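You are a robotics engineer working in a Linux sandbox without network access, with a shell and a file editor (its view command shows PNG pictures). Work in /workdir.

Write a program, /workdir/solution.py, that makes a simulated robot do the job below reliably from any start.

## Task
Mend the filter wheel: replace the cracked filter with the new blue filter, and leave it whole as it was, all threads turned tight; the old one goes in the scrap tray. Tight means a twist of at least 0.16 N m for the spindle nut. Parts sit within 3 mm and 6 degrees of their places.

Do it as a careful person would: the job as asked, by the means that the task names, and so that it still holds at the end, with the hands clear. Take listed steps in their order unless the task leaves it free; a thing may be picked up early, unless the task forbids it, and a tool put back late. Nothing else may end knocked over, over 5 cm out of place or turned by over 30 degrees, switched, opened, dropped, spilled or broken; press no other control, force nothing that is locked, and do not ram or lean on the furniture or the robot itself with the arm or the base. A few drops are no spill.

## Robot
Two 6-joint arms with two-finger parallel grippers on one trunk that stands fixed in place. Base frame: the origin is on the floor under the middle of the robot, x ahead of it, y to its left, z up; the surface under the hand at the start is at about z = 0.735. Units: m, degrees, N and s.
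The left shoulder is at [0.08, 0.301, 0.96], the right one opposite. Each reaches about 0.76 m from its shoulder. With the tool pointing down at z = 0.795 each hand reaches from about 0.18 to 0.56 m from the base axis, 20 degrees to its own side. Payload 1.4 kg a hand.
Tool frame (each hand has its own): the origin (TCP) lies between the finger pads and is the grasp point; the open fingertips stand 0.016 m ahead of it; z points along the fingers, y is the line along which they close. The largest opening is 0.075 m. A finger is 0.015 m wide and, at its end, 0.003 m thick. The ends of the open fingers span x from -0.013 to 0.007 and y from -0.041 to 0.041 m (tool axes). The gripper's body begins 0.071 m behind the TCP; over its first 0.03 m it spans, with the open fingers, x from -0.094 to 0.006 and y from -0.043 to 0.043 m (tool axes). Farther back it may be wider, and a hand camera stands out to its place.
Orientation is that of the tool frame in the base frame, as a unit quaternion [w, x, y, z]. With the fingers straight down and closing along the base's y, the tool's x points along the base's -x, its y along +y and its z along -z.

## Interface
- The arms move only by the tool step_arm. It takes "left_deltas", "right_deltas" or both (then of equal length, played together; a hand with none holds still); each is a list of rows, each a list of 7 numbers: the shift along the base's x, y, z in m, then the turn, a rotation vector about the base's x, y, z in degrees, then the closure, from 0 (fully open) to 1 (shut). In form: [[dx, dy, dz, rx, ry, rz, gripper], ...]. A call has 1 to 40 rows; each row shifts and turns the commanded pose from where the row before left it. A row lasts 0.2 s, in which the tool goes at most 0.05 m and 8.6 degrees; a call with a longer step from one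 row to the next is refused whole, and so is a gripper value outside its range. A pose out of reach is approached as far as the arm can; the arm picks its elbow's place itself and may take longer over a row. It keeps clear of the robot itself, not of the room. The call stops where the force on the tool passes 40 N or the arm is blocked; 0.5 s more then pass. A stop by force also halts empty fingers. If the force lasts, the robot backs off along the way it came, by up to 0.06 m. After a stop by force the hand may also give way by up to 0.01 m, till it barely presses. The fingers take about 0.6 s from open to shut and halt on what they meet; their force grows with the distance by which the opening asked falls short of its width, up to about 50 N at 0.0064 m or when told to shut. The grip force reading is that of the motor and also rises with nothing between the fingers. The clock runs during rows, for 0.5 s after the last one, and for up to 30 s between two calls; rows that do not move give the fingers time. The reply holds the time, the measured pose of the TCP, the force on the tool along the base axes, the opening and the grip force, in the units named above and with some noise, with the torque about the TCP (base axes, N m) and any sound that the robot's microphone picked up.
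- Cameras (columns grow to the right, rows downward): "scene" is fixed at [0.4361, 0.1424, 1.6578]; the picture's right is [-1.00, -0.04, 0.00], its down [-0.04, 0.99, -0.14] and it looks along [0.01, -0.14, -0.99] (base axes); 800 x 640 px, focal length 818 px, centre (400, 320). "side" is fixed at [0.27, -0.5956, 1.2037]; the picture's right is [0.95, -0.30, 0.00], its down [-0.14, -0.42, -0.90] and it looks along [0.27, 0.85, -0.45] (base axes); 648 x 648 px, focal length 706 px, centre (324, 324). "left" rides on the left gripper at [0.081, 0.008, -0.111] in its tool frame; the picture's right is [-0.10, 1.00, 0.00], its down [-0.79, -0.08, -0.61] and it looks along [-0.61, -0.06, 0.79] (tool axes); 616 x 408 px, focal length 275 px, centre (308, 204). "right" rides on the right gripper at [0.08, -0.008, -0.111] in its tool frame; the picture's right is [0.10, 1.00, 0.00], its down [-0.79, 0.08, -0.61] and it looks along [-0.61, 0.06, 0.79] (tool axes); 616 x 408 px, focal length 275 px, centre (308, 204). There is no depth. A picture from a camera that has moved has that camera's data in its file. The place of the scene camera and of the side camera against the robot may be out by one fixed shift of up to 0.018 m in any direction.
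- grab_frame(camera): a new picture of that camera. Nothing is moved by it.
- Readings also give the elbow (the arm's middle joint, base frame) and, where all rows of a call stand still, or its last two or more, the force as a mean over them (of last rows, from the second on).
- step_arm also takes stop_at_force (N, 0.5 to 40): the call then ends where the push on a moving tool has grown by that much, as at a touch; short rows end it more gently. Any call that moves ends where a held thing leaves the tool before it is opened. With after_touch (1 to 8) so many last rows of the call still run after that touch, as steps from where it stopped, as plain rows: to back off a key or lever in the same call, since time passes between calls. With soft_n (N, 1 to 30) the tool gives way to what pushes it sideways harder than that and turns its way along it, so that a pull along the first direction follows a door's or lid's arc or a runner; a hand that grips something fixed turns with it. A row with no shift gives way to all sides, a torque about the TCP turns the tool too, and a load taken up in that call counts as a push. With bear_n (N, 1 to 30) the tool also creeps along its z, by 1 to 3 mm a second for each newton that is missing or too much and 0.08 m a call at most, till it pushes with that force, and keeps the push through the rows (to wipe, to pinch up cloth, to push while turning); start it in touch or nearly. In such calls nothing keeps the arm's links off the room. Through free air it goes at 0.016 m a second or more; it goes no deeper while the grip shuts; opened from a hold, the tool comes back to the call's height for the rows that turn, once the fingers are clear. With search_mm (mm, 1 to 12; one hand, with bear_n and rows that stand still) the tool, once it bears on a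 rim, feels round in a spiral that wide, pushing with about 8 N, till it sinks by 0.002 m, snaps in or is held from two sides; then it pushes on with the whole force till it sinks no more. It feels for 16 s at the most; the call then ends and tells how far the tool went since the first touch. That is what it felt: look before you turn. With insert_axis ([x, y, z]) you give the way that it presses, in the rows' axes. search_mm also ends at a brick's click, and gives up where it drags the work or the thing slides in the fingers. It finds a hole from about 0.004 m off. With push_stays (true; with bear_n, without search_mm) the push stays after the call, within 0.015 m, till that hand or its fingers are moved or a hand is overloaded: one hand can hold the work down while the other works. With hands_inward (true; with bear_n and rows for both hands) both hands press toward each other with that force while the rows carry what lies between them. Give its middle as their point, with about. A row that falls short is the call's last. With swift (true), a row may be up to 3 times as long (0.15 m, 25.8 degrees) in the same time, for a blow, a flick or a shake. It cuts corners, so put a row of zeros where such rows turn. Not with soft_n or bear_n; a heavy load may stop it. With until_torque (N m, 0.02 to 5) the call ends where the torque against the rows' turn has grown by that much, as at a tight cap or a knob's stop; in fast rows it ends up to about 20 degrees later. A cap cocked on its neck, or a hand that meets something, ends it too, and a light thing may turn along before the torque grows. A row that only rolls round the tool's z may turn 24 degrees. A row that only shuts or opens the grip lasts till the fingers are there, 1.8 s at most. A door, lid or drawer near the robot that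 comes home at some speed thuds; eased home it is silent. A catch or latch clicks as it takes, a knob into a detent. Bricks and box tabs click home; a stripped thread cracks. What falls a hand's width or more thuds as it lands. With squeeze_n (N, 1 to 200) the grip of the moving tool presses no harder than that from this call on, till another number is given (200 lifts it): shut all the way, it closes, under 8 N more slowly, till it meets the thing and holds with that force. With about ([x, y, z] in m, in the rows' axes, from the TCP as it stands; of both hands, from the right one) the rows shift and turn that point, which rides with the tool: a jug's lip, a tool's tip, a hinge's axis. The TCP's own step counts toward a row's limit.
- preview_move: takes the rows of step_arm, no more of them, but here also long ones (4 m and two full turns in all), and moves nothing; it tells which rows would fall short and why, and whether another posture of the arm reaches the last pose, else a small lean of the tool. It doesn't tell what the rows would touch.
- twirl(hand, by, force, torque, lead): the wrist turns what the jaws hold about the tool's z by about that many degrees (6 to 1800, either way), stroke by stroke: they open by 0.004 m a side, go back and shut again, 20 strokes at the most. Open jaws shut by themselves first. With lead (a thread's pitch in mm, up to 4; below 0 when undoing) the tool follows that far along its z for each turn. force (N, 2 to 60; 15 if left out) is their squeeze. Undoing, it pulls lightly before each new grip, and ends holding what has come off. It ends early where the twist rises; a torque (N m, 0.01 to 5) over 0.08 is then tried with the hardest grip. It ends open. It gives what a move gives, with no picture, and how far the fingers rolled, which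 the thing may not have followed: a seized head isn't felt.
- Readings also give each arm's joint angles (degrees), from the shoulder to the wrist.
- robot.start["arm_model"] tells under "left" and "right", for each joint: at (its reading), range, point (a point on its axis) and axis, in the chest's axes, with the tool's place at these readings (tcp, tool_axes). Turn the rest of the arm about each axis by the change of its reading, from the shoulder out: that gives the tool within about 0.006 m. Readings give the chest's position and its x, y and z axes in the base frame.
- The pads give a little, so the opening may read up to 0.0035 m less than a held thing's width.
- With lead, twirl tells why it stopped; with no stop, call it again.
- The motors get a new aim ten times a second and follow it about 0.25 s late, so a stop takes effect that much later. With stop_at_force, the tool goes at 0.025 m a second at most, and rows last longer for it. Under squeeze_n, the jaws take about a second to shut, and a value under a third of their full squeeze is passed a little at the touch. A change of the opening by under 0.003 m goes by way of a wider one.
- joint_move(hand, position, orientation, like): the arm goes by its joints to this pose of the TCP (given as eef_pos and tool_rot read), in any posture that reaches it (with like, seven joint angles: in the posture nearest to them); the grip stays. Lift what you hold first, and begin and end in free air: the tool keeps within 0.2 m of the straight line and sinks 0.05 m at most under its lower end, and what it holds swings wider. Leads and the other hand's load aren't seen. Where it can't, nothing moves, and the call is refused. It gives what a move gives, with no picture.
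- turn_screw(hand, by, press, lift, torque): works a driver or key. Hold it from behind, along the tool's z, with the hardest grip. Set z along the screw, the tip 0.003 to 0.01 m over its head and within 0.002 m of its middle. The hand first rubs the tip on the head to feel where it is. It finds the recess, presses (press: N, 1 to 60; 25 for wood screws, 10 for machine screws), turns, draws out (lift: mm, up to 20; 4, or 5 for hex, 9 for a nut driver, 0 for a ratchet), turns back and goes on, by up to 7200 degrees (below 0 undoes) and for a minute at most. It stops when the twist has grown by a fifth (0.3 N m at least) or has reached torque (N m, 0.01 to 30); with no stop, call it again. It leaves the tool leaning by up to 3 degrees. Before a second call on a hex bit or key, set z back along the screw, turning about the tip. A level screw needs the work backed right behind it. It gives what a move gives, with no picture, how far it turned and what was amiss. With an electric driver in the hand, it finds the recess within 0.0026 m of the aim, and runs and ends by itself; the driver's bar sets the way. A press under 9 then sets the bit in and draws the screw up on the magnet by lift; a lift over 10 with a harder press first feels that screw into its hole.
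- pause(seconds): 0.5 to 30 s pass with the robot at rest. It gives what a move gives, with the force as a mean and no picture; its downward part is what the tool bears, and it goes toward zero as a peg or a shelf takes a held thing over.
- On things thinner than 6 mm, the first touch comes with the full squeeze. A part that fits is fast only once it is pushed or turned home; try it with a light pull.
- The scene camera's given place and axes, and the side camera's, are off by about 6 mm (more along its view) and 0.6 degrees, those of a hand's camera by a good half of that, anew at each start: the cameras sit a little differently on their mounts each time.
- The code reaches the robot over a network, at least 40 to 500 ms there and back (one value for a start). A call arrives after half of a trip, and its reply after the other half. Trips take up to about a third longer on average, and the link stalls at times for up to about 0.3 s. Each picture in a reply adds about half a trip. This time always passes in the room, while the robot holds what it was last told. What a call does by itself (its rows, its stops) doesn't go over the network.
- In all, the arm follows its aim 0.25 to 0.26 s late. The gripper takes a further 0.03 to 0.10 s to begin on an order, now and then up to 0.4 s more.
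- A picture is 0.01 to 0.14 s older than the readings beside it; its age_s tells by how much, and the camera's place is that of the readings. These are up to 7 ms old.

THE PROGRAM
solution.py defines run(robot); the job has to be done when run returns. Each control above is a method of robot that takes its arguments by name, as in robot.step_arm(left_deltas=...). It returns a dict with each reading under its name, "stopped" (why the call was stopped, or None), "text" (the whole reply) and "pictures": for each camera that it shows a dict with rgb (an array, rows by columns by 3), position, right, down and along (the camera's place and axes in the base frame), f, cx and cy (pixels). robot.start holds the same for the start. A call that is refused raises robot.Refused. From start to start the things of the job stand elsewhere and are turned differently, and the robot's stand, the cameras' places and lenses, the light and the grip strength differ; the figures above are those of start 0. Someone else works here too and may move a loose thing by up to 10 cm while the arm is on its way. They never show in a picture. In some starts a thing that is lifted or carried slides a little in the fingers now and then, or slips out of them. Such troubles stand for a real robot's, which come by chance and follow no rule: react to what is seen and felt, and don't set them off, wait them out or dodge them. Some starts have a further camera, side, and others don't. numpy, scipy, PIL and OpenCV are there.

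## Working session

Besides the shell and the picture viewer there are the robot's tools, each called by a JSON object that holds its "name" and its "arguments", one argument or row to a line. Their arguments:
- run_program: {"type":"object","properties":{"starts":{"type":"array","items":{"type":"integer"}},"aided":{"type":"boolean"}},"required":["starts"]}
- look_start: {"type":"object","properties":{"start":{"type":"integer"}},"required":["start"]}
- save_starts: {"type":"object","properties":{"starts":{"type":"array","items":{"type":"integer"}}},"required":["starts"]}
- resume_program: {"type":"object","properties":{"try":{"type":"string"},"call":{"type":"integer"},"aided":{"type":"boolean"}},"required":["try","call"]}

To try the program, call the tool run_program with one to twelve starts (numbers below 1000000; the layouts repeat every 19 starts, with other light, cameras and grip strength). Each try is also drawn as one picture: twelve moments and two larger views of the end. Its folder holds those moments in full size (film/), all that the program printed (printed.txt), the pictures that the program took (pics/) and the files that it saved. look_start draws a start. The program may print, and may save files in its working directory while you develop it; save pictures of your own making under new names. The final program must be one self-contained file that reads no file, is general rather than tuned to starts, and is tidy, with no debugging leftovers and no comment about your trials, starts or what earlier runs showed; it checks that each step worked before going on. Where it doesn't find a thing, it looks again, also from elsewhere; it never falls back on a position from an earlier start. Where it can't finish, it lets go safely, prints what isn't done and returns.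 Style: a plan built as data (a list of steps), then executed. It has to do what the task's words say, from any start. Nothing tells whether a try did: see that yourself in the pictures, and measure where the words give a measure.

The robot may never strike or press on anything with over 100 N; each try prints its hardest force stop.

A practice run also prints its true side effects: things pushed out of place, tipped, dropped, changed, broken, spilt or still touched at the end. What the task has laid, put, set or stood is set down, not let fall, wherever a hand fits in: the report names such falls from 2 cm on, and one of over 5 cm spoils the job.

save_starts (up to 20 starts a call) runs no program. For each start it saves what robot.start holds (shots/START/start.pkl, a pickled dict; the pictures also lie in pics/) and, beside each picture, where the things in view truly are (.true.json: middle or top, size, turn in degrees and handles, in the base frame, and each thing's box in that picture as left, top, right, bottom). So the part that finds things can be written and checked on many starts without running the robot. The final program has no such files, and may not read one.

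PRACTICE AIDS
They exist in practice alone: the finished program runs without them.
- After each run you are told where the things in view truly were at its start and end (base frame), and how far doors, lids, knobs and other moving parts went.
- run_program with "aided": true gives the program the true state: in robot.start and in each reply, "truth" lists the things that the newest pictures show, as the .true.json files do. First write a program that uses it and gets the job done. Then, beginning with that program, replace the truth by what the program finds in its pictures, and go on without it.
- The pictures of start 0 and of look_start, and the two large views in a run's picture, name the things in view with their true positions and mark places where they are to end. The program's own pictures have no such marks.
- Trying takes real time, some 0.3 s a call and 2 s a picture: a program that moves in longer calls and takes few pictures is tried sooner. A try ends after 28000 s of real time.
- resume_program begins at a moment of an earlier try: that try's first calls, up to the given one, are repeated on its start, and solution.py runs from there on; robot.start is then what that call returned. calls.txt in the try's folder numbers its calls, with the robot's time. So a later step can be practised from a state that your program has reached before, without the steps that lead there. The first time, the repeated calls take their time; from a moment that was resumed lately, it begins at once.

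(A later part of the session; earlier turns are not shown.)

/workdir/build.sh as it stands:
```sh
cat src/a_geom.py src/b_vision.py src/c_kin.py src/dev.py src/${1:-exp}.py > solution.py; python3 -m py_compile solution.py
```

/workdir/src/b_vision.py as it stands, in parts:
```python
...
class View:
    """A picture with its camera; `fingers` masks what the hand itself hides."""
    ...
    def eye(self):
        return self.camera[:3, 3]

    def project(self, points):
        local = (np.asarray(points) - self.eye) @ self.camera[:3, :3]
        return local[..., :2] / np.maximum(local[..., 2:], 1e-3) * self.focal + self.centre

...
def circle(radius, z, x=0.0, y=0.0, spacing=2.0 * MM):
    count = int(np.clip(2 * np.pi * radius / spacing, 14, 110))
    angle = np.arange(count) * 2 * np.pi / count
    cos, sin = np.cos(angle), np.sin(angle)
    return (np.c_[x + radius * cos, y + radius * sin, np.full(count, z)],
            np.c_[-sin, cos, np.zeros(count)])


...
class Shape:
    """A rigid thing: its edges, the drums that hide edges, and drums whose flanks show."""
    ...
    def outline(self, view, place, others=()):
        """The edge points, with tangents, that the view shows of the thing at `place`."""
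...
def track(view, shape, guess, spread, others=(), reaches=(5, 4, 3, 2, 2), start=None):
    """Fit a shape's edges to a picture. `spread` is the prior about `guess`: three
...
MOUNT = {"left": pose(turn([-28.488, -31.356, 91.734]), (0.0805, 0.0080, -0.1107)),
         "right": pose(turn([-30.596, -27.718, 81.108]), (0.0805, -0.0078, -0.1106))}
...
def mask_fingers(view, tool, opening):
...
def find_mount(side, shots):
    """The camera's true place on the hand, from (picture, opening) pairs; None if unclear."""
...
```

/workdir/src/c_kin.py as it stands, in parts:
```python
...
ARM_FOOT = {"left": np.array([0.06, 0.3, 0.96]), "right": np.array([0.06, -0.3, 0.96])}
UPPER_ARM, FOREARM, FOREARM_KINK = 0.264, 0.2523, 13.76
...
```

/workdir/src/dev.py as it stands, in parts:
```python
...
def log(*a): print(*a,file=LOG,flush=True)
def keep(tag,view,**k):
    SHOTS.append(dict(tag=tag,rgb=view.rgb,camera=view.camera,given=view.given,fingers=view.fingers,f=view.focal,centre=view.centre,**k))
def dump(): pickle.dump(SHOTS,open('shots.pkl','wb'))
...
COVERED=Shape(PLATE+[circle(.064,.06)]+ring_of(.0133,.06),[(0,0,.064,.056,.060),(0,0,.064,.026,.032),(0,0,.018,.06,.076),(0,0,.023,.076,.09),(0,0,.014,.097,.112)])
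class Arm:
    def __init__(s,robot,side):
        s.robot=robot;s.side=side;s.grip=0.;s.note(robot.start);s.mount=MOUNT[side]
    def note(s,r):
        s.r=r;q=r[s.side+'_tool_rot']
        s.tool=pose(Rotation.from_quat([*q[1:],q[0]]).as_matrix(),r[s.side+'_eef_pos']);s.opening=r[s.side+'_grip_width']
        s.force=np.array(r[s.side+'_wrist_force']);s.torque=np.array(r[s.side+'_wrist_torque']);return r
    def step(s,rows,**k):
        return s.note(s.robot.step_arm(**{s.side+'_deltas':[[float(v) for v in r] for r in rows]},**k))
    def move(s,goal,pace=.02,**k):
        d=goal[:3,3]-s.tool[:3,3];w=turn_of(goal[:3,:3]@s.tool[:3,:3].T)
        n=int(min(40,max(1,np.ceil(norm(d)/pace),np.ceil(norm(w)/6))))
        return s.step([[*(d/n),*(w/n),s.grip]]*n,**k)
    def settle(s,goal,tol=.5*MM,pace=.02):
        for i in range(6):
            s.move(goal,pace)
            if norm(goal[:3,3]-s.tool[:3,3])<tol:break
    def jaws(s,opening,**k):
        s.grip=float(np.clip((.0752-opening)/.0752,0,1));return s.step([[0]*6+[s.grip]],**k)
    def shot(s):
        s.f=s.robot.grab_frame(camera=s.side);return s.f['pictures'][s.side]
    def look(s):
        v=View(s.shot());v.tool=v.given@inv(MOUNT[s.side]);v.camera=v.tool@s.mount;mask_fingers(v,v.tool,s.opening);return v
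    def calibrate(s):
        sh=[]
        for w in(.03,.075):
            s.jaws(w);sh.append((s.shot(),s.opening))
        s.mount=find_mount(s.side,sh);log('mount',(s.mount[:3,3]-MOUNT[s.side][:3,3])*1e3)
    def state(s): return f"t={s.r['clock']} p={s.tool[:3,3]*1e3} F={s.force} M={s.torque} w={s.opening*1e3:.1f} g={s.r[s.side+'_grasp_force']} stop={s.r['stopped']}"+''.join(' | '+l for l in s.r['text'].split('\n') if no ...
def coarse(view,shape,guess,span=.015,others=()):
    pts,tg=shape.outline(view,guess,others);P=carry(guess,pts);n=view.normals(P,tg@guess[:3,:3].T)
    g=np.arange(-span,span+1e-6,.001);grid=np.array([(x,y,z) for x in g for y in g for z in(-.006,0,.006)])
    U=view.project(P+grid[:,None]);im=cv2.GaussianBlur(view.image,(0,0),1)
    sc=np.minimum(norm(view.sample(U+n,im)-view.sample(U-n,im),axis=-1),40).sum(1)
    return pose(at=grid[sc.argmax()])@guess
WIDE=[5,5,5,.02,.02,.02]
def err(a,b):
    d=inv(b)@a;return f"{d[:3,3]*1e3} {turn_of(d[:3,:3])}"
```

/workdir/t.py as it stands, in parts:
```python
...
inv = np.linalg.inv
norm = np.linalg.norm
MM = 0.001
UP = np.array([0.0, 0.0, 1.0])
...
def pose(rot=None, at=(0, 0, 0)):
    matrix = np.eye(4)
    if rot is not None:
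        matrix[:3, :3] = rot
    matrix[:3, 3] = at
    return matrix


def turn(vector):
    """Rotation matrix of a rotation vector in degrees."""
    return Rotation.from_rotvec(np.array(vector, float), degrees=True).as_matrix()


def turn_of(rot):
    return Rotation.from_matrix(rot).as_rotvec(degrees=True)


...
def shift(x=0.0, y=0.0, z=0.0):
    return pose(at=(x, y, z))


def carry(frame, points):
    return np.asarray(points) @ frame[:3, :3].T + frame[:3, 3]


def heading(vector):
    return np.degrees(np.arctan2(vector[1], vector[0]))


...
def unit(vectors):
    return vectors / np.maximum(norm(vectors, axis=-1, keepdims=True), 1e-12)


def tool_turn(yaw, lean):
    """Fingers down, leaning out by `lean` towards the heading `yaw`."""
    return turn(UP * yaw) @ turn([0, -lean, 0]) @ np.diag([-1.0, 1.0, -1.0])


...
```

```bash
cd /workdir; for d in runs/005_start12 runs/005_start15; do cut -c1-110 $d/log.txt; done
```

```text
mount [ 6.19 -2.15  3.43]
-0.05 0 0.17 0 5 0.95 336 tool err [-11.05  10.8  -16.91] [1.18 6.67 3.42] [-7.   3.7 -3.2]
0 0 0.15 0 16 0.95 336 tool err [-1.89  7.57 -3.39] [-0.07  4.16  3.36] [ 0.9 -0.4  1.8]
0 0 0.15 30 16 0.93 304 tool err [-0.31  9.45 -5.35] [-0.4   3.85  3.46] [ 9.3 -4.1  0.8]
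0 0 0.15 60 18 0.98 264 tool err [-2.95 12.06 -7.52] [-0.61  2.99  3.42] [ 6.3 -3.2 -2. ]
0 0 0.15 0 16 0.94 314 tool err [-1.07  7.5  -4.47] [-0.26  4.06  3.19] [-7.3  2.8 -1.3]
0 0 0.15 -30 16 0.9 284 tool err [-4.89  8.34 -4.88] [0.11 4.74 3.25] [ 7.2 -2.9  0.4]
0 0 0.15 -60 18 0.93 283 tool err [-7.66 10.21 -6.05] [0.2  4.68 3.29] [-6.9  2.5 -1.9]
0 0 0.15 0 16 0.93 302 tool err [-0.9   8.48 -4.03] [-0.3   4.35  3.35] [ 1.9 -2.4 -0.4]
0 0 0.17 0 30 0.97 233 tool err [ 0.32  8.58 -7.81] [-0.89  4.54  2.8 ] [ 6.5 -3.   0.4]
-0.05 0 0.15 0 10 0.93 313 tool err [-0.32  7.2  -2.29] [-0.15  3.92  3.43] [-6.8  2.3 -2.3]
-0.1 0 0.15 0 0 0.87 264 tool err [1.74 6.52 0.55] [0.35 3.45 3.89] [-7.2  4.1 -1. ]
-0.1 0 0.2 0 10 0.82 291 tool err [ 0.15  5.46 -1.72] [0.06 4.04 3.49] [ 7.2 -2.8  1.6]
-0.05 0.1 0.16 0 10 0.89 290 tool err [-1.57  3.66 -1.37] [-0.7   4.18  3.55] [-9.7  2.4 -1.3]
-0.05 0.13 0.09 0 10 0.78 209 tool err [-1.13  2.36 -1.2 ] [-0.99  4.12  3.41] [-3.6  0.5  1.5]
-0.05 0.1 0.16 0 10 0.89 285 tool err [-1.17  4.86 -1.64] [-0.83  4.22  3.63] [-4.2  1.5 -1.9]
-0.05 -0.1 0.16 0 10 0.82 284 tool err [ 1.28 10.09 -2.85] [0.97 3.95 3.46] [-6.2  4.3 -1.3]
-0.05 -0.1 0.16 40 10 0.86 272 tool err [ 2.1   9.59 -3.29] [0.81 3.44 3.53] [ 3.7 -2.8  1. ]
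0.02 -0.08 0.16 0 25 0.97 216 tool err [ 0.02  9.77 -7.6 ] [-0.03  4.46  2.81] [ 7.7 -5.8  0.6]
-0.12 0 0.16 0 0 0.82 258 tool err [0.98 5.08 0.7 ] [0.51 3.67 3.7 ] [ 7.2 -4.   1.3]
-0.13 0 0.08 0 10 0.86 130 tool err [ 0.41  6.62 -1.66] [0.01 3.92 3.48] [ 4.8 -1.8  0.3]
-0.15 0 0.16 0 10 0.85 270 tool err [ 0.66  7.22 -0.4 ] [0.13 4.09 3.57] [-1.  -0.1 -1.4]
0 0 0.15 0 16 0.96 311 tool err [-1.15  9.16 -4.34] [-0.35  4.27  3.32] [-3.5  1.2 -2. ]
mount [ 0.45  0.06 -3.6 ]
-0.05 0 0.17 0 5 0.94 363 tool err [0.65 0.34 0.6 ] [ 1.98 -0.81 -1.7 ] [-2.7  0.6 -0.5]
0 0 0.15 0 16 0.95 268 tool err [ 0.08 -0.77  1.32] [ 2.13 -0.67 -1.35] [ 0.5 -0.4  1.2]
0 0 0.15 30 16 0.95 259 tool err [-0.08  0.02  1.34] [ 1.92 -0.5  -1.46] [-2.9  1.5 -1.9]
0 0 0.15 60 18 1.0 261 tool err [-0.5   0.49  1.49] [ 1.86 -0.4  -1.55] [ 4.5  0.1 -1. ]
0 0 0.15 0 16 0.96 283 tool err [-0.05 -1.95  1.44] [ 2.13 -0.68 -1.56] [-2.8  0.5 -0.3]
0 0 0.15 -30 16 0.96 286 tool err [ 0.33 -2.84  1.14] [ 2.23 -0.83 -1.66] [-5.   0.3 -1.6]
0 0 0.15 -60 18 0.97 263 tool err [-0.07 -3.34  1.05] [ 2.2  -1.01 -1.82] [-4.3 -0.5 -0.7]
0 0 0.15 0 16 0.96 274 tool err [ 0.4  -0.5   1.15] [ 2.11 -0.67 -1.32] [-3.1  0.  -0.4]
0 0 0.17 0 30 0.89 169 tool err [-0.1  -1.11  2.16] [ 2.14 -0.55 -0.89] [ 4.8 -0.2 -0.3]
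-0.05 0 0.15 0 10 0.93 323 tool err [ 0.62 -0.67  0.93] [ 2.06 -0.83 -1.65] [-5.2  1.3 -1.1]
-0.1 0 0.15 0 0 0.88 288 tool err [ 1.16 -0.23  0.46] [ 1.92 -0.86 -2.19] [3.2 0.1 0.1]
-0.1 0 0.2 0 10 0.91 347 tool err [0.68 0.84 1.18] [ 1.99 -0.8  -1.55] [ 0.2 -0.1 -2.8]
-0.05 0.1 0.16 0 10 0.96 306 tool err [ 0.25 -0.05  1.01] [ 2.1  -0.25 -1.71] [ 5.   0.1 -0.3]
-0.05 0.13 0.09 0 10 0.84 193 tool err [ 0.9  -0.82  1.43] [ 2.25 -0.07 -1.8 ] [ 0.3 -1.1  0.7]
-0.05 0.1 0.16 0 10 0.98 309 tool err [0.26 0.8  0.59] [ 2.07 -0.24 -1.58] [ 1.9  1.3 -1.6]
-0.05 -0.1 0.16 0 10 0.97 314 tool err [ 0.23 -1.48  0.76] [ 1.74 -1.28 -1.62] [-4.   2.  -1.9]
-0.05 -0.1 0.16 40 10 0.91 290 tool err [-0.62 -0.62  0.55] [ 1.66 -1.14 -1.89] [-4.7  2.4 -0.8]
0.02 -0.08 0.16 0 25 0.96 136 tool err [-0.91 -3.24  1.88] [ 1.98 -0.9  -1.32] [ 3.9 -1.7  0.7]
-0.12 0 0.16 0 0 0.88 294 tool err [ 1.18 -0.03  0.65] [ 1.94 -0.9  -2.2 ] [-3.4  1.  -1.8]
-0.13 0 0.08 0 10 0.96 153 tool err [ 0.81 -0.05  1.85] [ 2.16 -0.81 -1.64] [ 2.2 -1.3  0.3]
-0.15 0 0.16 0 10 0.9 300 tool err [0.64 1.02 1.33] [ 2.08 -0.92 -1.73] [ 0.6  0.5 -2.3]
0 0 0.15 0 16 0.97 279 tool err [ 0.12 -2.03  1.37] [ 2.12 -0.7  -1.52] [-4.5  0.4 -0.4]
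```

```bash
cd /workdir; cat src/a_geom.py src/c_kin.py > t.py; cat >> t.py <<'E'
import pickle,glob
np.set_printoptions(precision=2,suppress=True,linewidth=200)
def joints(side,tool):
    foot=ARM_FOOT[side]
    wrist = carry(tool, (-0.044, 0, -0.1663))
    out = unit((wrist-foot) * (1, 1, 0)); across = np.cross(UP, out); fingers = tool[:3, 2]
    link = unit(fingers - (fingers @ across) * across)
    j4=wrist-.074*link;j2=foot+.02*out;reach=j4-j2;span=min(norm(reach),UPPER_ARM+FOREARM-1e-6)
    along=(span**2+UPPER_ARM**2-FOREARM**2)/(2*span)
    j3=j2+unit(reach)*along+np.cross(unit(reach),across)*np.sqrt(UPPER_ARM**2-along**2)
    return [(foot,UP),(j2,across),(j3,across),(j4,across),(wrist,np.cross(across,link)),(wrist,fingers)]
for d in sorted(glob.glob('runs/005*')):
    S=[s for s in pickle.load(open(d+'/shots.pkl','rb')) if s['share']>.7][1:]
    for mode in('off','off+sag','off+sag+lash'):
        A=[];b=[];prev=None
        for s in S:
            tool=s['tool'];p=tool[:3,3];E=s['W']@inv(s['M'])
            e=np.r_[(carry(E,p)-p)*1e3,turn_of(E[:3,:3])*5]
            J=joints('left',tool);com=carry(tool,(-.04,0,-.12))
            cols=[np.r_[np.cross(ax,p-pt)*1e3*np.pi/180,ax*5] for pt,ax in J]
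            C=[c*2 for c in cols]
            C+=[np.r_[np.eye(3)[k],0,0,0]*.5 for k in range(3)]+[np.r_[np.cross(UP,p-s['W'][:3,3])*17.45,UP*5]*.5]
            C+=[np.r_[tool[:3,k],0,0,0]*.3 for k in range(3)]+[np.r_[0,0,0,tool[:3,k]*5]*.2 for k in range(3)]
            if 'sag' in mode: C+=[c*(np.cross(com-pt,-UP)@ax)*3 for c,(pt,ax) in list(zip(cols,J))[1:]]
            if 'lash' in mode:
                q=np.array(s['r']['left_joint angles'])[[0,1,3,4,5,6]];dq=np.clip((q-prev)/.5,-1,1) if prev is not None else np.zeros(6);prev=q
                C+=[c*x*.3 for c,x in zip(cols,dq)]
            A.append(np.array(C).T);b.append(e)
        A=np.vstack(A);b=np.concatenate(b);x=np.linalg.solve(A.T@A/.3**2+np.eye(A.shape[1]),A.T@b/.3**2);r=(b-A@x).reshape(-1,6)
        print(d,mode,len(S),'rms',r.std(0)/[1,1,1,5,5,5],'raw',b.reshape(-1,6).std(0)/[1,1,1,5,5,5],'off',x[:6]*2,'sag',x[16:21]*3,'lash',x[21:]*.3)
E
python3 t.py; python3 - <<'E'
import pickle
S=pickle.load(open('/workdir/runs/005_start12/shots.pkl','rb'))
for s in S[:8]: print(s['r']['left_joint angles'])
E
```

```text
runs/005_start12 off 21 rms [0.94 1.06 0.99 0.1  0.15 0.09] raw [2.18 2.33 2.49 0.51 0.41 0.25] off [ 1.35  1.8  -2.34  4.22  1.03 -3.46] sag [] lash []
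runs/005_start12 off+sag 21 rms [0.94 1.   0.96 0.1  0.12 0.09] raw [2.18 2.33 2.49 0.51 0.41 0.25] off [ 1.34  1.9  -2.6   4.08  1.02 -3.44] sag [-0.27  1.1   6.73 -0.21 -0.15] lash []
runs/005_start12 off+sag+lash 21 rms [0.97 0.84 0.95 0.11 0.11 0.07] raw [2.18 2.33 2.49 0.51 0.41 0.25] off [ 1.36  1.96 -2.63  4.04  1.02 -3.47] sag [-0.36  1.27  6.13  1.2  -0.07] lash [ 0.07 -0.01 -0.05 -0.02 -0.02 -0.01]
runs/005_start15 off 21 rms [0.28 0.67 0.29 0.07 0.11 0.11] raw [0.54 1.26 0.44 0.15 0.29 0.28] off [-1.17 -0.07  0.07 -0.55 -1.95  1.03] sag [] lash []
runs/005_start15 off+sag 21 rms [0.22 0.67 0.2  0.07 0.05 0.11] raw [0.54 1.26 0.44 0.15 0.29 0.28] off [-1.18 -0.78  0.18 -0.58 -1.96  1.04] sag [ 1.56 -0.02  3.68 -0.67 -0.01] lash []
runs/005_start15 off+sag+lash 21 rms [0.16 0.53 0.19 0.06 0.05 0.07] raw [0.54 1.26 0.44 0.15 0.29 0.28] off [-1.15 -0.75  0.23 -0.54 -1.95  1.02] sag [ 1.59 -0.43  4.28  0.94 -0.  ] lash [ 0.11 -0.01 -0.01 -0.    0.03  0.01]
runs/005_start5 off 21 rms [1.02 1.04 0.91 0.15 0.13 0.12] raw [1.52 2.36 2.2  0.71 0.5  0.22] off [-0.12 -0.69 -0.07 -3.77  0.38 -4.53] sag [] lash []
runs/005_start5 off+sag 21 rms [1.06 1.02 0.67 0.12 0.11 0.12] raw [1.52 2.36 2.2  0.71 0.5  0.22] off [-0.13 -2.66  0.67 -3.99  0.37 -4.5 ] sag [ 3.05 -0.4   6.02  5.63  0.01] lash []
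runs/005_start5 off+sag+lash 21 rms [1.03 0.8  0.62 0.12 0.11 0.09] raw [1.52 2.36 2.2  0.71 0.5  0.22] off [-0.1  -2.74  0.74 -3.9   0.37 -4.53] sag [ 3.33 -0.8   5.1   6.37  0.01] lash [ 0.13 -0.04 -0.07 -0.06  0.07  0.02]
runs/005_start7 off 21 rms [0.41 0.86 0.46 0.12 0.11 0.11] raw [0.76 1.8  1.02 0.36 0.33 0.26] off [-0.6   0.58 -0.62  1.97 -1.9   1.98] sag [] lash []
runs/005_start7 off+sag 21 rms [0.35 0.85 0.43 0.12 0.07 0.11] raw [0.76 1.8  1.02 0.36 0.33 0.26] off [-0.6   0.6  -0.71  1.88 -1.9   1.99] sag [-0.1   0.32  5.69 -0.4  -0.02] lash []
runs/005_start7 off+sag+lash 21 rms [0.34 0.65 0.39 0.12 0.07 0.09] raw [0.76 1.8  1.02 0.36 0.33 0.26] off [-0.58  0.5  -0.67  1.93 -1.9   2.  ] sag [ 0.27 -0.21  5.58  1.97 -0.01] lash [ 0.1  -0.03 -0.02 -0.02 -0.01  0.02]
[23.5, 61.0, 0.0, 28.7, 81.0, 90.2, 0.0]
[23.4, 59.1, 0.0, 36.9, 72.4, 89.7, 0.1]
[23.8, 59.8, 0.0, 36.0, 70.5, 98.0, 29.0]
[24.6, 66.3, 0.0, 23.5, 78.5, 105.8, 60.0]
[24.3, 55.2, 0.0, 44.2, 65.8, 92.7, 0.5]
[23.4, 61.8, 0.0, 31.4, 72.7, 81.9, -29.3]
[22.8, 64.3, 0.0, 26.9, 78.5, 74.8, -59.5]
[23.0, 56.2, 0.0, 42.8, 65.2, 88.4, -0.3]
```

```bash
cd /workdir; cat >> src/c_kin.py <<'E'
def joint_lines(side, tool):
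    """A point on each joint's axis, and that axis, from the shoulder to the wrist."""
    foot, fingers = ARM_FOOT[side], tool[:3, 2]
    wrist = carry(tool, (-0.044, 0, -0.1663))
    out = unit((wrist - foot) * (1, 1, 0))
    across = np.cross(UP, out)
    link = unit(fingers - (fingers @ across) * across)
    shoulder, knuckle = foot + 0.02 * out, wrist - 0.074 * link
    span = min(norm(knuckle - shoulder), UPPER_ARM + FOREARM - 1e-6)
    line = unit(knuckle - shoulder)
    along = (span ** 2 + UPPER_ARM ** 2 - FOREARM ** 2) / (2 * span)
    elbow = shoulder + along * line + np.sqrt(UPPER_ARM ** 2 - along ** 2) * np.cross(line, across)
    return [(foot, UP), (shoulder, across), (elbow, across), (knuckle, across),
            (wrist, np.cross(across, link)), (wrist, fingers)]


class Calibration:
    """Where the tool truly is, given its reading: joint offsets and sag, fitted to
    sightings of the module, plus what the newest sighting left unexplained."""

    NOISE = np.array([0.15] * 3 + [0.7 * MM] * 3)

    def __init__(self, side):
        self.side = side
        self.sightings = []
        self.weights = np.zeros(self.effects(pose(tool_turn(0, 0), ARM_FOOT[side] + (0.3, 0, 0))).shape[1])
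        self.rest = np.zeros(6)

    def effects(self, reading):
        at, mass = reading[:3, 3], carry(reading, (-0.04, 0, -0.12))
        lines = joint_lines(self.side, reading)
        screws = [np.r_[axis, np.radians(np.cross(axis, at - point))] for point, axis in lines]
        sags = [4 * screw * (np.cross(UP, mass - point) @ axis)
                for screw, (point, axis) in zip(screws[1:5], lines[1:5])]
        shifts = [np.r_[0, 0, 0, 8 * MM * axis] for axis in np.eye(3)]
        mount = [np.r_[0, 0, 0, 0.4 * MM * axis] for axis in reading[:3, :3].T]
        return np.array([2.5 * screw for screw in screws] + sags + shifts + mount).T

    def learn(self, reading, truth, doubt):
        error = np.r_[turn_of(truth[:3, :3] @ reading[:3, :3].T), truth[:3, 3] - reading[:3, 3]]
        effects, noise = self.effects(reading), np.hypot(self.NOISE, doubt)
        self.sightings.append((reading[:3, 3], reading[:3, 2], effects / noise[:, None], error / noise))
        alike = [sum(norm(at - a) < 0.02 and norm(way - w) < 0.1 for a, w, _, _ in self.sightings)
                 for at, way, _, _ in self.sightings]
        rows = np.vstack([s[2] / np.sqrt(n) for s, n in zip(self.sightings, alike)])
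        values = np.concatenate([s[3] / np.sqrt(n) for s, n in zip(self.sightings, alike)])
        self.weights = np.linalg.solve(rows.T @ rows + np.eye(rows.shape[1]), rows.T @ values)
        self.rest = (error - effects @ self.weights) * (self.NOISE / noise) ** 2

    def truth(self, reading):
        error = self.effects(reading) @ self.weights + self.rest
        return pose(turn(error[:3]) @ reading[:3, :3], reading[:3, 3] + error[3:])

    def reading(self, truth):
        reading = truth
        for _ in range(4):
            reading = reading @ inv(self.truth(reading)) @ truth
        return reading


E
python3 - <<'E'
s=open('/workdir/src/dev.py').read()
a=s.index('class Arm:');b=s.index('def coarse')
s=s[:a]+'''class Arm:
    def __init__(s,robot,side):
        s.robot=robot;s.side=side;s.grip=0.;s.cal=Calibration(side);s.note(robot.start);s.mount=MOUNT[side];s.bias=np.zeros(3)
    def note(s,r):
        s.r=r;q=r[s.side+'_tool_rot']
        s.read=pose(Rotation.from_quat([*q[1:],q[0]]).as_matrix(),r[s.side+'_eef_pos']);s.opening=r[s.side+'_grip_width']
        s.force=np.array(r[s.side+'_wrist_force']);s.torque=np.array(r[s.side+'_wrist_torque']);return r
    @property
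    def tool(s): return s.cal.truth(s.read)
    def step(s,rows,**k):
        return s.note(s.robot.step_arm(**{s.side+'_deltas':[[float(v) for v in r] for r in rows]},**k))
    def path(s,poses,still=0,**k):
        R=[s.read]+[s.cal.reading(p) for p in poses]
        return s.step([[*(b[:3,3]-a[:3,3]),*turn_of(b[:3,:3]@a[:3,:3].T),s.grip] for a,b in zip(R,R[1:])]+[[0]*6+[s.grip]]*still,**k)
    def move(s,goal,pace=.02,**k):
        t=s.tool;d=goal[:3,3]-t[:3,3];w=turn_of(goal[:3,:3]@t[:3,:3].T)
        n=int(min(40,max(1,np.ceil(norm(d)/pace),np.ceil(norm(w)/6))))
        return s.path([pose(turn(w*i/n)@t[:3,:3],t[:3,3]+d*i/n) for i in range(1,n+1)],**k)
    def settle(s,goal,tol=.5*MM,pace=.02):
        for i in range(6):
            s.move(goal,pace)
            if norm(goal[:3,3]-s.tool[:3,3])<tol:break
    def jaws(s,opening,**k):
        s.grip=float(np.clip((.0752-opening)/.0752,0,1));return s.step([[0]*6+[s.grip]],**k)
    def shot(s):
        s.f=s.robot.grab_frame(camera=s.side);return s.f['pictures'][s.side]
    def look(s):
        v=View(s.shot());s.read=v.read=v.given@inv(MOUNT[s.side]);v.tool=s.tool;v.camera=v.tool@s.mount;mask_fingers(v,v.tool,s.opening);return v
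    def sight(s,W,shape,span=0,others=(),tag='s'):
        v=s.look()
        f=track(v,shape,W,WIDE,others,reaches=(6,6,5,4,3,2,2),start=coarse(v,shape,W,span,others) if span else None)
        if f.share>.6:
            s.cal.learn(s.read,W@inv(f.place)@v.tool,f.scatter);v.tool=s.tool;v.camera=v.tool@s.mount
        else: log('BAD SIGHT',f.share)
        keep(tag,v,tool=v.tool,W=W,opening=s.opening,share=f.share,marks=[v.project(carry(W,shape.outline(v,W,others)[0]))]);return v
    def calibrate(s):
        sh=[]
        for w in(.03,.075):
            s.jaws(w);sh.append((s.shot(),s.opening))
        s.mount=find_mount(s.side,sh);log('mount',(s.mount[:3,3]-MOUNT[s.side][:3,3])*1e3)
    def state(s,W=np.eye(4)): return f"t={s.r['clock']} p={(s.tool[:3,3]-W[:3,3])*1e3} F={s.force} M={s.torque} w={s.opening*1e3:.1f} g={s.r[s.side+'_grasp_force']}"+(f" stop={s.r['stopped']}" if s.r['stopped'] else '')+''.join(' | '+l for l in s.r['text'].split('\\n') if not l.startswith(('left_','right_','chest','clock','left joints','right joints')))
'''+s[b:]+'''
NUT=Shape([circle(.013,.018),circle(.013,.007),circle(.003,.018)],[(0,0,.013,.007,.018)],[(0,0,.013,.007,.018)])
def begin(robot):
    a=Arm(robot,'left');a.calibrate()
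    (c,yaw,_),=truth(robot.start,'filter module');W=pose(turn(UP*yaw),(c[0],c[1],.735))
    h=heading(W[:3,3]-(.06,.3,0))
    a.move(pose(tool_turn(h,12),W[:3,3]+turn(UP*h)@(-.06,0,.17)));a.sight(W,COVERED,.03)
    for yw in(40,-40):
        a.move(pose(tool_turn(h+yw,18),W[:3,3]+(0,0,.15)));a.sight(W,COVERED,.01)
    return a,W,h
def at(W,yaw,lean,z,back=.002,xy=(0,0)):
    return pose(tool_turn(yaw,lean),W[:3,3]+(xy[0],xy[1],z)+turn(UP*yaw)@(-back,0,0))
def tr(a,*names): return ' '.join(f"{n}:{truth(a.f,n)}" for n in names)
'''
open('/workdir/src/dev.py','w').write(s)
E
cat > src/exp.py <<'E'
def run(robot):
    try: go(robot)
    finally: dump()
def go(robot):
    a,W,h=begin(robot);L=15;z=.090
    a.jaws(.04)
    a.move(at(W,h-60,L,.14))
    for i in range(12):
        for k in range(2):
            a.settle(at(W,h-60,L,z+.020));v=a.sight(W,COVERED)
        f=track(v,NUT,W@shift(z=z),[.1,.1,.1,.0005,.0005,.003]);z=f.place[2,3]-.735
        log(i,'nut',round(f.share,2),(f.place[:3,3]-W[:3,3])*1e3,tr(a,'spindle nut','filter module'))
        a.jaws(0,squeeze_n=25);log('  grip',a.state(W))
        for y0 in(-60,-30,0,30):
            a.path([at(W,h+y,L,z+.020) for y in np.linspace(y0,y0+30,5)[1:]]);log('  turn',a.state(W))
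        a.jaws(.04)
        a.path([at(W,h+y,L,z+.022) for y in np.linspace(60,-60,17)[1:]])
E
sh build.sh
```

```text
(no output)
```

{"name": "run_program", "arguments": {
  "starts": [0],
  "aided": true
}}

```text
start 0: the program crashed; ended at 28 s after 27 calls; force stops 0; side effects: fw nut is still touched; picture: runs/006_start0/film.png
truly, at the start (base frame, m): filter module middle [0.49, 0.202, 0.786], turned -94.0 degrees; blue filter middle [0.583, 0.045, 0.744], turned -150.0 degrees; baffle ring middle [0.445, 0.205, 0.786], turned -94.0 degrees; teal filter middle [0.465, 0.165, 0.776], turned -94.0 degrees; baffle ring middle [0.465, 0.165, 0.786], turned -94.0 degrees; green filter middle [0.51, 0.162, 0.776], turned -94.0 degrees; baffle ring middle [0.51, 0.162, 0.786], turned -94.0 degrees; yellow filter middle [0.535, 0.199, 0.776], turned -94.0 degrees; baffle ring middle [0.535, 0.199, 0.786], turned -94.0 degrees; red filter middle [0.515, 0.239, 0.776], turned -94.0 degrees; baffle ring middle [0.515, 0.239, 0.786], turned -94.0 degrees; purple filter middle [0.47, 0.242, 0.776], turned -94.0 degrees; baffle ring middle [0.47, 0.242, 0.786], turned -94.0 degrees; wheel cover middle [0.49, 0.202, 0.801], turned -94.0 degrees; belt pulley middle [0.49, 0.202, 0.818], turned -94.0 degrees; spindle nut middle [0.49, 0.202, 0.834], turned -94.0 degrees
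truly, at the end (base frame, m): filter module middle [0.49, 0.202, 0.786], turned -94.0 degrees; blue filter middle [0.583, 0.045, 0.744], turned -150.0 degrees; baffle ring middle [0.445, 0.205, 0.786], turned -94.0 degrees; teal filter middle [0.465, 0.165, 0.776], turned -94.0 degrees; baffle ring middle [0.465, 0.165, 0.786], turned -94.0 degrees; green filter middle [0.51, 0.162, 0.776], turned -94.0 degrees; baffle ring middle [0.509, 0.162, 0.786], turned -94.0 degrees; yellow filter middle [0.535, 0.199, 0.776], turned -94.0 degrees; baffle ring middle [0.535, 0.199, 0.786], turned -94.0 degrees; red filter middle [0.515, 0.239, 0.776], turned -94.0 degrees; baffle ring middle [0.515, 0.239, 0.786], turned -94.0 degrees; purple filter middle [0.47, 0.242, 0.776], turned -94.0 degrees; baffle ring middle [0.47, 0.242, 0.786], turned -94.0 degrees; wheel cover middle [0.49, 0.202, 0.801], turned -94.0 degrees; belt pulley middle [0.49, 0.202, 0.818], turned -94.0 degrees; spindle nut middle [0.49, 0.202, 0.834], turned -90.0 degrees
Traceback (most recent call last):
  File "solution.py", line 460, in run
    try: go(robot)
         ~~^^^^^^^
  File "solution.py", line 473, in go
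    a.path([at(W,h+y,L,z+.020) for y in np.linspace(y0,y0+30,5)[1:]]);log('  turn',a.state(W))
    ~~~~~~^^^^^^^^^^^^^^^^^^^^^^^^^^^^^^^^^^^^^^^^^^^^^^^^^^^^^^^^^^^
  File "solution.py", line 409, in path
    return s.step([[*(b[:3,3]-a[:3,3]),*turn_of(b[:3,:3]@a[:3,:3].T),s.grip] for a,b in zip(R,R[1:])]+[[0]*6+[s.grip]]*still,**k)
           ~~~~~~^^^^^^^^^^^^^^^^^^^^^^^^^^^^^^^^^^^^^^^^^^^^^^^^^^^^^^^^^^^^^^^^^^^^^^^^^^^^^^^^^^^^^^^^^^^^^^^^^^^^^^^^^^^^^^^^
  File "solution.py", line 406, in step
    return s.note(s.robot.step_arm(**{s.side+'_deltas':[[float(v) for v in r] for r in rows]},**k))
                  ~~~~~~~~~~~~~~~~^^^^^^^^^^^^^^^^^^^^^^^^^^^^^^^^^^^^^^^^^^^^^^^^^^^^^^^^^^^^^^^^
Refused: row 1 steps farther than a row can; nothing moved
```

```bash
cd /workdir; d=$(ls -d runs/* | tail -1); head -14 $d/log.txt; grep nut $d/log.txt | tail -10
```

```text
mount [ 0.31 -2.58 -4.27]
0 nut 0.66 [ 0.21 -0.75 89.26] spindle nut:[([0.49, 0.202, 0.834], -94.0, 0)] filter module:[([0.49, 0.202, 0.786], -94.0, 0)]
  grip t=26.5 p=[ -1.09   2.4  109.33] F=[-4.4  0.4  0.8] M=[ 0.06 -0.14 -0.01] w=24.9 g=22.6
  turn t=27.9 p=[ -1.84   0.8  109.27] F=[-1.6  1.1  0.4] M=[-0.02  0.06 -0.32] w=25.1 g=21.4
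0 nut 0.66 [ 0.21 -0.75 89.26] spindle nut:[([0.49, 0.202, 0.834], -94.0, 0)] filter module:[([0.49, 0.202, 0.786], -94.0, 0)]
```

```bash
cd /workdir; cat >> src/dev.py <<'E'
def yaw_of(t): return heading(np.cross(t[:3,1],UP))
def rel(a,poses,**k):
    R=[a.cal.reading(p) for p in poses]
    return a.step([[*(q[:3,3]-p[:3,3]),*turn_of(q[:3,:3]@p[:3,:3].T),a.grip] for p,q in zip(R,R[1:])],**k)
E
cat > src/exp.py <<'E'
def run(robot):
    try: go(robot)
    finally: dump()
def go(robot):
    a,W,h=begin(robot);L=15;z=.090
    a.jaws(.04)
    a.move(at(W,h-60,L,.14))
    for i in range(12):
        for k in range(2):
            a.settle(at(W,h-60,L,z+.020));v=a.sight(W,COVERED)
        f=track(v,NUT,W@shift(z=z),[.1,.1,.1,.0005,.0005,.003]);z=f.place[2,3]-.735
        log(i,'nut',round(f.share,2),(f.place[:3,3]-W[:3,3])*1e3,tr(a,'spindle nut'))
        a.jaws(0,squeeze_n=40);log('  grip',a.state(W))
        st=10 if i==0 else 60
        for y0 in range(-60,60,st):
            rel(a,[at(W,h+y,L,z+.020) for y in np.linspace(y0,y0+st,int(np.ceil(st/7.5))+1)]);log('  turn',y0+st,round(yaw_of(a.tool)-h,1),a.state(W))
            if i==0: v=a.sight(W,COVERED);log('      seen',round(yaw_of(a.tool)-h,1),(a.tool[:3,3]-W[:3,3])*1e3,tr(a,'spindle nut'))
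        a.jaws(.04)
        rel(a,[at(W,h+y,L,z+.022) for y in np.linspace(60,-60,17)])
E
sh build.sh
```

```text
(no output)
```

{"name": "run_program", "arguments": {
  "starts": [0],
  "aided": true
}}

```text
start 0: the program ran to its end; ended at 260 s after 224 calls; force stops 0; side effects: none; picture: runs/007_start0/film.png
truly, at the start (base frame, m): filter module middle [0.49, 0.202, 0.786], turned -94.0 degrees; blue filter middle [0.583, 0.045, 0.744], turned -150.0 degrees; baffle ring middle [0.445, 0.205, 0.786], turned -94.0 degrees; teal filter middle [0.465, 0.165, 0.776], turned -94.0 degrees; baffle ring middle [0.465, 0.165, 0.786], turned -94.0 degrees; green filter middle [0.51, 0.162, 0.776], turned -94.0 degrees; baffle ring middle [0.51, 0.162, 0.786], turned -94.0 degrees; yellow filter middle [0.535, 0.199, 0.776], turned -94.0 degrees; baffle ring middle [0.535, 0.199, 0.786], turned -94.0 degrees; red filter middle [0.515, 0.239, 0.776], turned -94.0 degrees; baffle ring middle [0.515, 0.239, 0.786], turned -94.0 degrees; purple filter middle [0.47, 0.242, 0.776], turned -94.0 degrees; baffle ring middle [0.47, 0.242, 0.786], turned -94.0 degrees; wheel cover middle [0.49, 0.202, 0.801], turned -94.0 degrees; belt pulley middle [0.49, 0.202, 0.818], turned -94.0 degrees; spindle nut middle [0.49, 0.202, 0.834], turned -94.0 degrees
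truly, at the end (base frame, m): filter module middle [0.49, 0.202, 0.786], turned -94.0 degrees; blue filter middle [0.583, 0.045, 0.744], turned -150.0 degrees; baffle ring middle [0.445, 0.205, 0.786], turned -94.0 degrees; teal filter middle [0.465, 0.165, 0.776], turned -94.0 degrees; baffle ring middle [0.465, 0.165, 0.786], turned -94.0 degrees; green filter middle [0.51, 0.162, 0.776], turned -94.0 degrees; baffle ring middle [0.509, 0.162, 0.786], turned -94.0 degrees; yellow filter middle [0.535, 0.199, 0.776], turned -94.0 degrees; baffle ring middle [0.535, 0.199, 0.786], turned -94.0 degrees; red filter middle [0.515, 0.239, 0.776], turned -94.0 degrees; baffle ring middle [0.514, 0.239, 0.786], turned -94.0 degrees; purple filter middle [0.47, 0.242, 0.776], turned -94.0 degrees; baffle ring middle [0.47, 0.242, 0.786], turned -94.0 degrees; wheel cover middle [0.49, 0.202, 0.801], turned -94.0 degrees; belt pulley middle [0.49, 0.202, 0.818], turned -94.0 degrees; spindle nut middle [0.49, 0.202, 0.838], turned -92.0 degrees
```

```bash
cd /workdir; d=$(ls -d runs/* | tail -1); head -36 $d/log.txt; grep ' nut ' $d/log.txt | tail -10
```

```text
mount [ 0.31 -2.59 -4.27]
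0 nut 0.63 [ 0.3  -0.77 89.27] spindle nut:[([0.49, 0.202, 0.834], -94.0, 0)]
  grip t=20.8 p=[ -0.77   1.33 109.6 ] F=[-2.6 -0.3  1.2] M=[-0.03 -0.04 -0.02] w=24.7 g=37.4
  turn -50 -51.9 t=21.9 p=[ -0.96   1.22 109.83] F=[-7.6  0.9 -0.5] M=[ 0.03 -0.16 -0.28] w=24.7 g=37.4
      seen -51.9 [ -0.85   2.01 109.55] spindle nut:[([0.49, 0.202, 0.834], -86.0, 0)]
  turn -40 -41.5 t=23.3 p=[ -1.16   0.67 109.49] F=[3.2 0.2 1.8] M=[ 0.02  0.01 -0.2 ] w=24.7 g=37.2
      seen -41.2 [ -1.25   1.81 109.56] spindle nut:[([0.49, 0.202, 0.834], -75.0, 0)]
  turn -30 -30.6 t=24.6 p=[ -1.52   1.42 109.4 ] F=[-7.5  0.8  0.3] M=[ 0.06 -0.15 -0.07] w=24.7 g=36.9
      seen -30.6 [ -1.49   1.52 109.64] spindle nut:[([0.49, 0.202, 0.834], -64.0, 0)]
  turn -20 -20.9 t=25.9 p=[ -2.09  -0.09 109.69] F=[ 0.1  1.2 -0.9] M=[ 0.04  0.   -0.08] w=24.7 g=38.1
      seen -20.7 [ -1.74   1.22 109.63] spindle nut:[([0.49, 0.202, 0.835], -54.0, 0)]
  turn -10 -10.6 t=27.3 p=[ -2.36  -0.12 109.36] F=[ 2.4 -0.6 -0.9] M=[ 0.16 -0.06 -0.08] w=24.7 g=37.2
      seen -10.5 [ -1.94   0.87 109.68] spindle nut:[([0.49, 0.202, 0.835], -44.0, 0)]
  turn 0 -0.8 t=28.6 p=[ -1.97   0.22 108.88] F=[ 2.4 -0.5  2. ] M=[ 0.16  0.05 -0.09] w=24.7 g=37.3
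      seen -0.7 [ -2.08   0.52 109.72] spindle nut:[([0.49, 0.202, 0.835], -34.0, 0)]
  turn 10 9.3 t=29.9 p=[ -2.28  -0.48 110.09] F=[0.4 0.1 0. ] M=[ 0.2   0.06 -0.05] w=24.7 g=37.3
      seen 9.4 [ -2.15   0.17 109.75] spindle nut:[([0.49, 0.202, 0.835], -24.0, 0)]
  turn 20 19.5 t=31.2 p=[ -2.11  -1.13 109.48] F=[-3.6  1.1  0. ] M=[ 0.16  0.16 -0.04] w=24.7 g=37.8
      seen 19.5 [ -2.14  -0.18 109.76] spindle nut:[([0.49, 0.202, 0.835], -14.0, 0)]
  turn 30 29.1 t=32.6 p=[ -1.97  -0.5  109.97] F=[ 0.9 -0.7  0.4] M=[ 0.19  0.16 -0.09] w=24.7 g=37.1
      seen 29.2 [ -2.13  -0.48 109.86] spindle nut:[([0.49, 0.202, 0.835], -4.0, 0)]
  turn 40 39.3 t=33.9 p=[ -2.21  -1.57 109.33] F=[-5.1  1.6 -0.1] M=[ 0.14 -0.02 -0.11] w=24.7 g=37.4
      seen 39.5 [ -1.94  -0.8  109.89] spindle nut:[([0.49, 0.202, 0.835], 6.0, 0)]
  turn 50 49.1 t=35.2 p=[ -2.05  -2.62 109.46] F=[-6.9  0.9 -0.8] M=[-0.04  0.17 -0.08] w=24.7 g=37.5
      seen 49.5 [ -1.76  -1.21 109.93] spindle nut:[([0.49, 0.202, 0.835], 17.0, 0)]
  turn 60 59.2 t=36.5 p=[ -1.44  -2.59 110.07] F=[-4.5  0.6 -0.3] M=[-0.02 -0.04 -0.05] w=24.7 g=37.2
      seen 59.5 [ -1.5   -1.51 110.  ] spindle nut:[([0.49, 0.202, 0.835], 26.0, 0)]
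1 nut 0.59 [ 0.21 -0.45 89.74] spindle nut:[([0.49, 0.202, 0.835], 27.0, 0)]
  grip t=54.1 p=[ -0.22   1.33 109.81] F=[-4.5  0.8  0.3] M=[ 0.02 -0.13  0.01] w=24.6 g=37.2
  turn 0 -0.9 t=56.6 p=[ -1.6   -1.63 110.45] F=[ 6.8 -0.8  0. ] M=[-0.19  0.09 -0.07] w=24.6 g=36.9
  turn 60 59.4 t=59.1 p=[ -0.93  -2.15 110.2 ] F=[ 7.1 -0.9  1.6] M=[-0.01  0.13 -0.09] w=24.6 g=37.1
2 nut 0.63 [ 0.21 -0.76 89.88] spindle nut:[([0.49, 0.202, 0.835], 146.0, 0)]
  grip t=76.8 p=[ -1.06   2.08 109.28] F=[-3.8  0.8 -0.3] M=[0.   0.01 0.03] w=24.8 g=38.9
  turn 0 -0.6 t=79.2 p=[ -2.64   0.32 109.69] F=[ 6.1 -1.8  0. ] M=[ 0.07  0.13 -0.1 ] w=24.8 g=39.2
  turn 60 59.6 t=81.7 p=[ -1.77  -2.35 109.14] F=[-7.5  2.7  0.4] M=[-0.16 -0.36 -0.04] w=24.6 g=38.1
3 nut 0.65 [ 0.23 -0.56 90.33] spindle nut:[([0.49, 0.202, 0.835], -93.0, 0)]
2 nut 0.63 [ 0.21 -0.76 89.88] spindle nut:[([0.49, 0.202, 0.835], 146.0, 0)]
3 nut 0.65 [ 0.23 -0.56 90.33] spindle nut:[([0.49, 0.202, 0.835], -93.0, 0)]
4 nut 0.67 [ 0.27 -0.79 90.55] spindle nut:[([0.49, 0.202, 0.836], 26.0, 0)]
5 nut 0.7 [ 0.15 -0.76 90.94] spindle nut:[([0.49, 0.202, 0.836], 147.0, 0)]
6 nut 0.61 [ 0.2  -0.51 91.33] spindle nut:[([0.49, 0.202, 0.836], -93.0, 0)]
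7 nut 0.6 [ 0.12 -0.56 91.72] spindle nut:[([0.49, 0.202, 0.837], 28.0, 0)]
8 nut 0.63 [ 0.2  -0.6  91.99] spindle nut:[([0.49, 0.202, 0.837], 148.0, 0)]
9 nut 0.6 [ 0.19 -0.62 92.31] spindle nut:[([0.49, 0.202, 0.837], -91.0, 0)]
10 nut 0.54 [ 0.24 -0.63 92.62] spindle nut:[([0.49, 0.202, 0.838], 28.0, 0)]
11 nut 0.61 [ 0.09 -0.22 93.23] spindle nut:[([0.49, 0.202, 0.838], 148.0, 0)]
```

```bash
cd /workdir; cat >> src/dev.py <<'E'
def resume0(robot,W,shape,span=.01):
    a=Arm(robot,'left');a.mount=pickle.load(open('/workdir/runs/005_start12/shots.pkl','rb'))[0]['mount']
    a.grip=float(np.clip((.0752-a.opening)/.0752,0,1))
    return a
class Count:
    def __init__(s,robot): s._r=robot;s.n=0;s.start=robot.start;s.Refused=robot.Refused
    def __getattr__(s,k):
        f=getattr(s._r,k)
        def g(**kw): s.n+=1;return f(**kw)
        return g
def save_state(name,robot,a,**k):
    pickle.dump(dict(n=robot.n,mount=a.mount,grip=a.grip,cal=a.cal.__dict__,read=a.read,k=k),open(f'state_{name}.pkl','wb'));log('STATE',name,robot.n)
def load_state(path,robot):
    d=pickle.load(open('/workdir/runs/'+path,'rb'));a=Arm(robot,'left');a.mount=d['mount'];a.grip=d['grip'];a.cal.__dict__.update(d['cal']);robot.n=d['n'];return a,d['k']
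def run(robot):
    try: go(Count(robot))
    finally: dump()
E
cat > src/exp.py <<'E'
def go(robot):
    robot.n=224
    a=Arm(robot,'left');a.grip=.47;W=pose(turn(UP*-94),(.49,.202,.735));h=heading(W[:3,3]-(.06,.3,0))
    a.step([[0,0,.01,0,0,0,a.grip]]*4);a.calibrate();a.sight(W,COVERED,.02)
    for yw in(0,40,-40):
        a.move(pose(tool_turn(h+yw,18),W[:3,3]+(0,0,.15)));a.sight(W,COVERED,.01)
    L=15;z=.094
    a.jaws(.04)
    a.move(at(W,h-60,L,.14))
    for i in range(34):
        a.settle(at(W,h-60,L,z+.020),tol=.001);v=a.sight(W,COVERED)
        f=track(v,NUT,W@shift(z=z),[.1,.1,.1,.0005,.0005,.003])
        log(i,'nut',round(z*1e3,1),round(f.share,2),(f.place[:3,3]-W[:3,3])*1e3,tr(a,'spindle nut'))
        save_state(f'n{i}',robot,a,W=W,z=z)
        a.jaws(0,squeeze_n=30)
        rel(a,[at(W,h+y,L,z+.020) for y in np.linspace(-60,60,17)]);log('  turn',a.state(W));z0=a.tool[2,3];z+=.000333
        if i>=3:
            a.step([[0,0,.002,0,0,0,1]]*2);log('  pull',a.state(W))
            if a.tool[2,3]-z0>.003:
                a.step([[0,0,.002,0,0,0,1]]*2);log('  pull2',a.state(W))
                if a.tool[2,3]-z0>.006:break
            a.step([[0,0,-.004,0,0,0,1]])
        a.jaws(.04)
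        rel(a,[at(W,h+y,L,z+.022) for y in np.linspace(60,-60,17)])
    a.sight(W,COVERED);log(tr(a,'spindle nut','filter module'))
    save_state('off',robot,a,W=W,z=z)
E
sh build.sh
```

```text
(no output)
```

{"name": "resume_program", "arguments": {
  "try": "runs/007_start0",
  "call": 224,
  "aided": true
}}

```text
start 0: the program ran to its end; ended at 500 s after 146 calls; force stops 0; side effects: fw nut is still touched; picture: runs/008_start0/film.png
truly, at the start (base frame, m): filter module middle [0.49, 0.202, 0.786], turned -94.0 degrees; blue filter middle [0.583, 0.045, 0.744], turned -150.0 degrees; baffle ring middle [0.445, 0.205, 0.786], turned -94.0 degrees; teal filter middle [0.465, 0.165, 0.776], turned -94.0 degrees; baffle ring middle [0.465, 0.165, 0.786], turned -94.0 degrees; green filter middle [0.51, 0.162, 0.776], turned -94.0 degrees; baffle ring middle [0.51, 0.162, 0.786], turned -94.0 degrees; yellow filter middle [0.535, 0.199, 0.776], turned -94.0 degrees; baffle ring middle [0.535, 0.199, 0.786], turned -94.0 degrees; red filter middle [0.515, 0.239, 0.776], turned -94.0 degrees; baffle ring middle [0.515, 0.239, 0.786], turned -94.0 degrees; purple filter middle [0.47, 0.242, 0.776], turned -94.0 degrees; baffle ring middle [0.47, 0.242, 0.786], turned -94.0 degrees; wheel cover middle [0.49, 0.202, 0.801], turned -94.0 degrees; belt pulley middle [0.49, 0.202, 0.818], turned -94.0 degrees; spindle nut middle [0.49, 0.202, 0.834], turned -94.0 degrees
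truly, at the end (base frame, m): filter module middle [0.49, 0.202, 0.786], turned -94.0 degrees; blue filter middle [0.583, 0.045, 0.744], turned -150.0 degrees; baffle ring middle [0.445, 0.205, 0.786], turned -94.0 degrees; teal filter middle [0.465, 0.165, 0.776], turned -94.0 degrees; baffle ring middle [0.465, 0.165, 0.786], turned -94.0 degrees; green filter middle [0.51, 0.162, 0.776], turned -94.0 degrees; baffle ring middle [0.509, 0.162, 0.786], turned -94.0 degrees; yellow filter middle [0.535, 0.199, 0.776], turned -94.0 degrees; baffle ring middle [0.535, 0.199, 0.786], turned -94.0 degrees; purple filter middle [0.47, 0.242, 0.776], turned -94.0 degrees; baffle ring middle [0.47, 0.242, 0.786], turned -94.0 degrees; wheel cover middle [0.49, 0.202, 0.801], turned -94.0 degrees; belt pulley middle [0.49, 0.202, 0.818], turned -94.0 degrees; spindle nut middle [0.489, 0.203, 0.849], turned 143.0 degrees; cracked filter middle [0.445, 0.205, 0.776], turned -94.0 degrees; scrap top [0.535, -0.134, 0.739], turned -161.0 degrees
```

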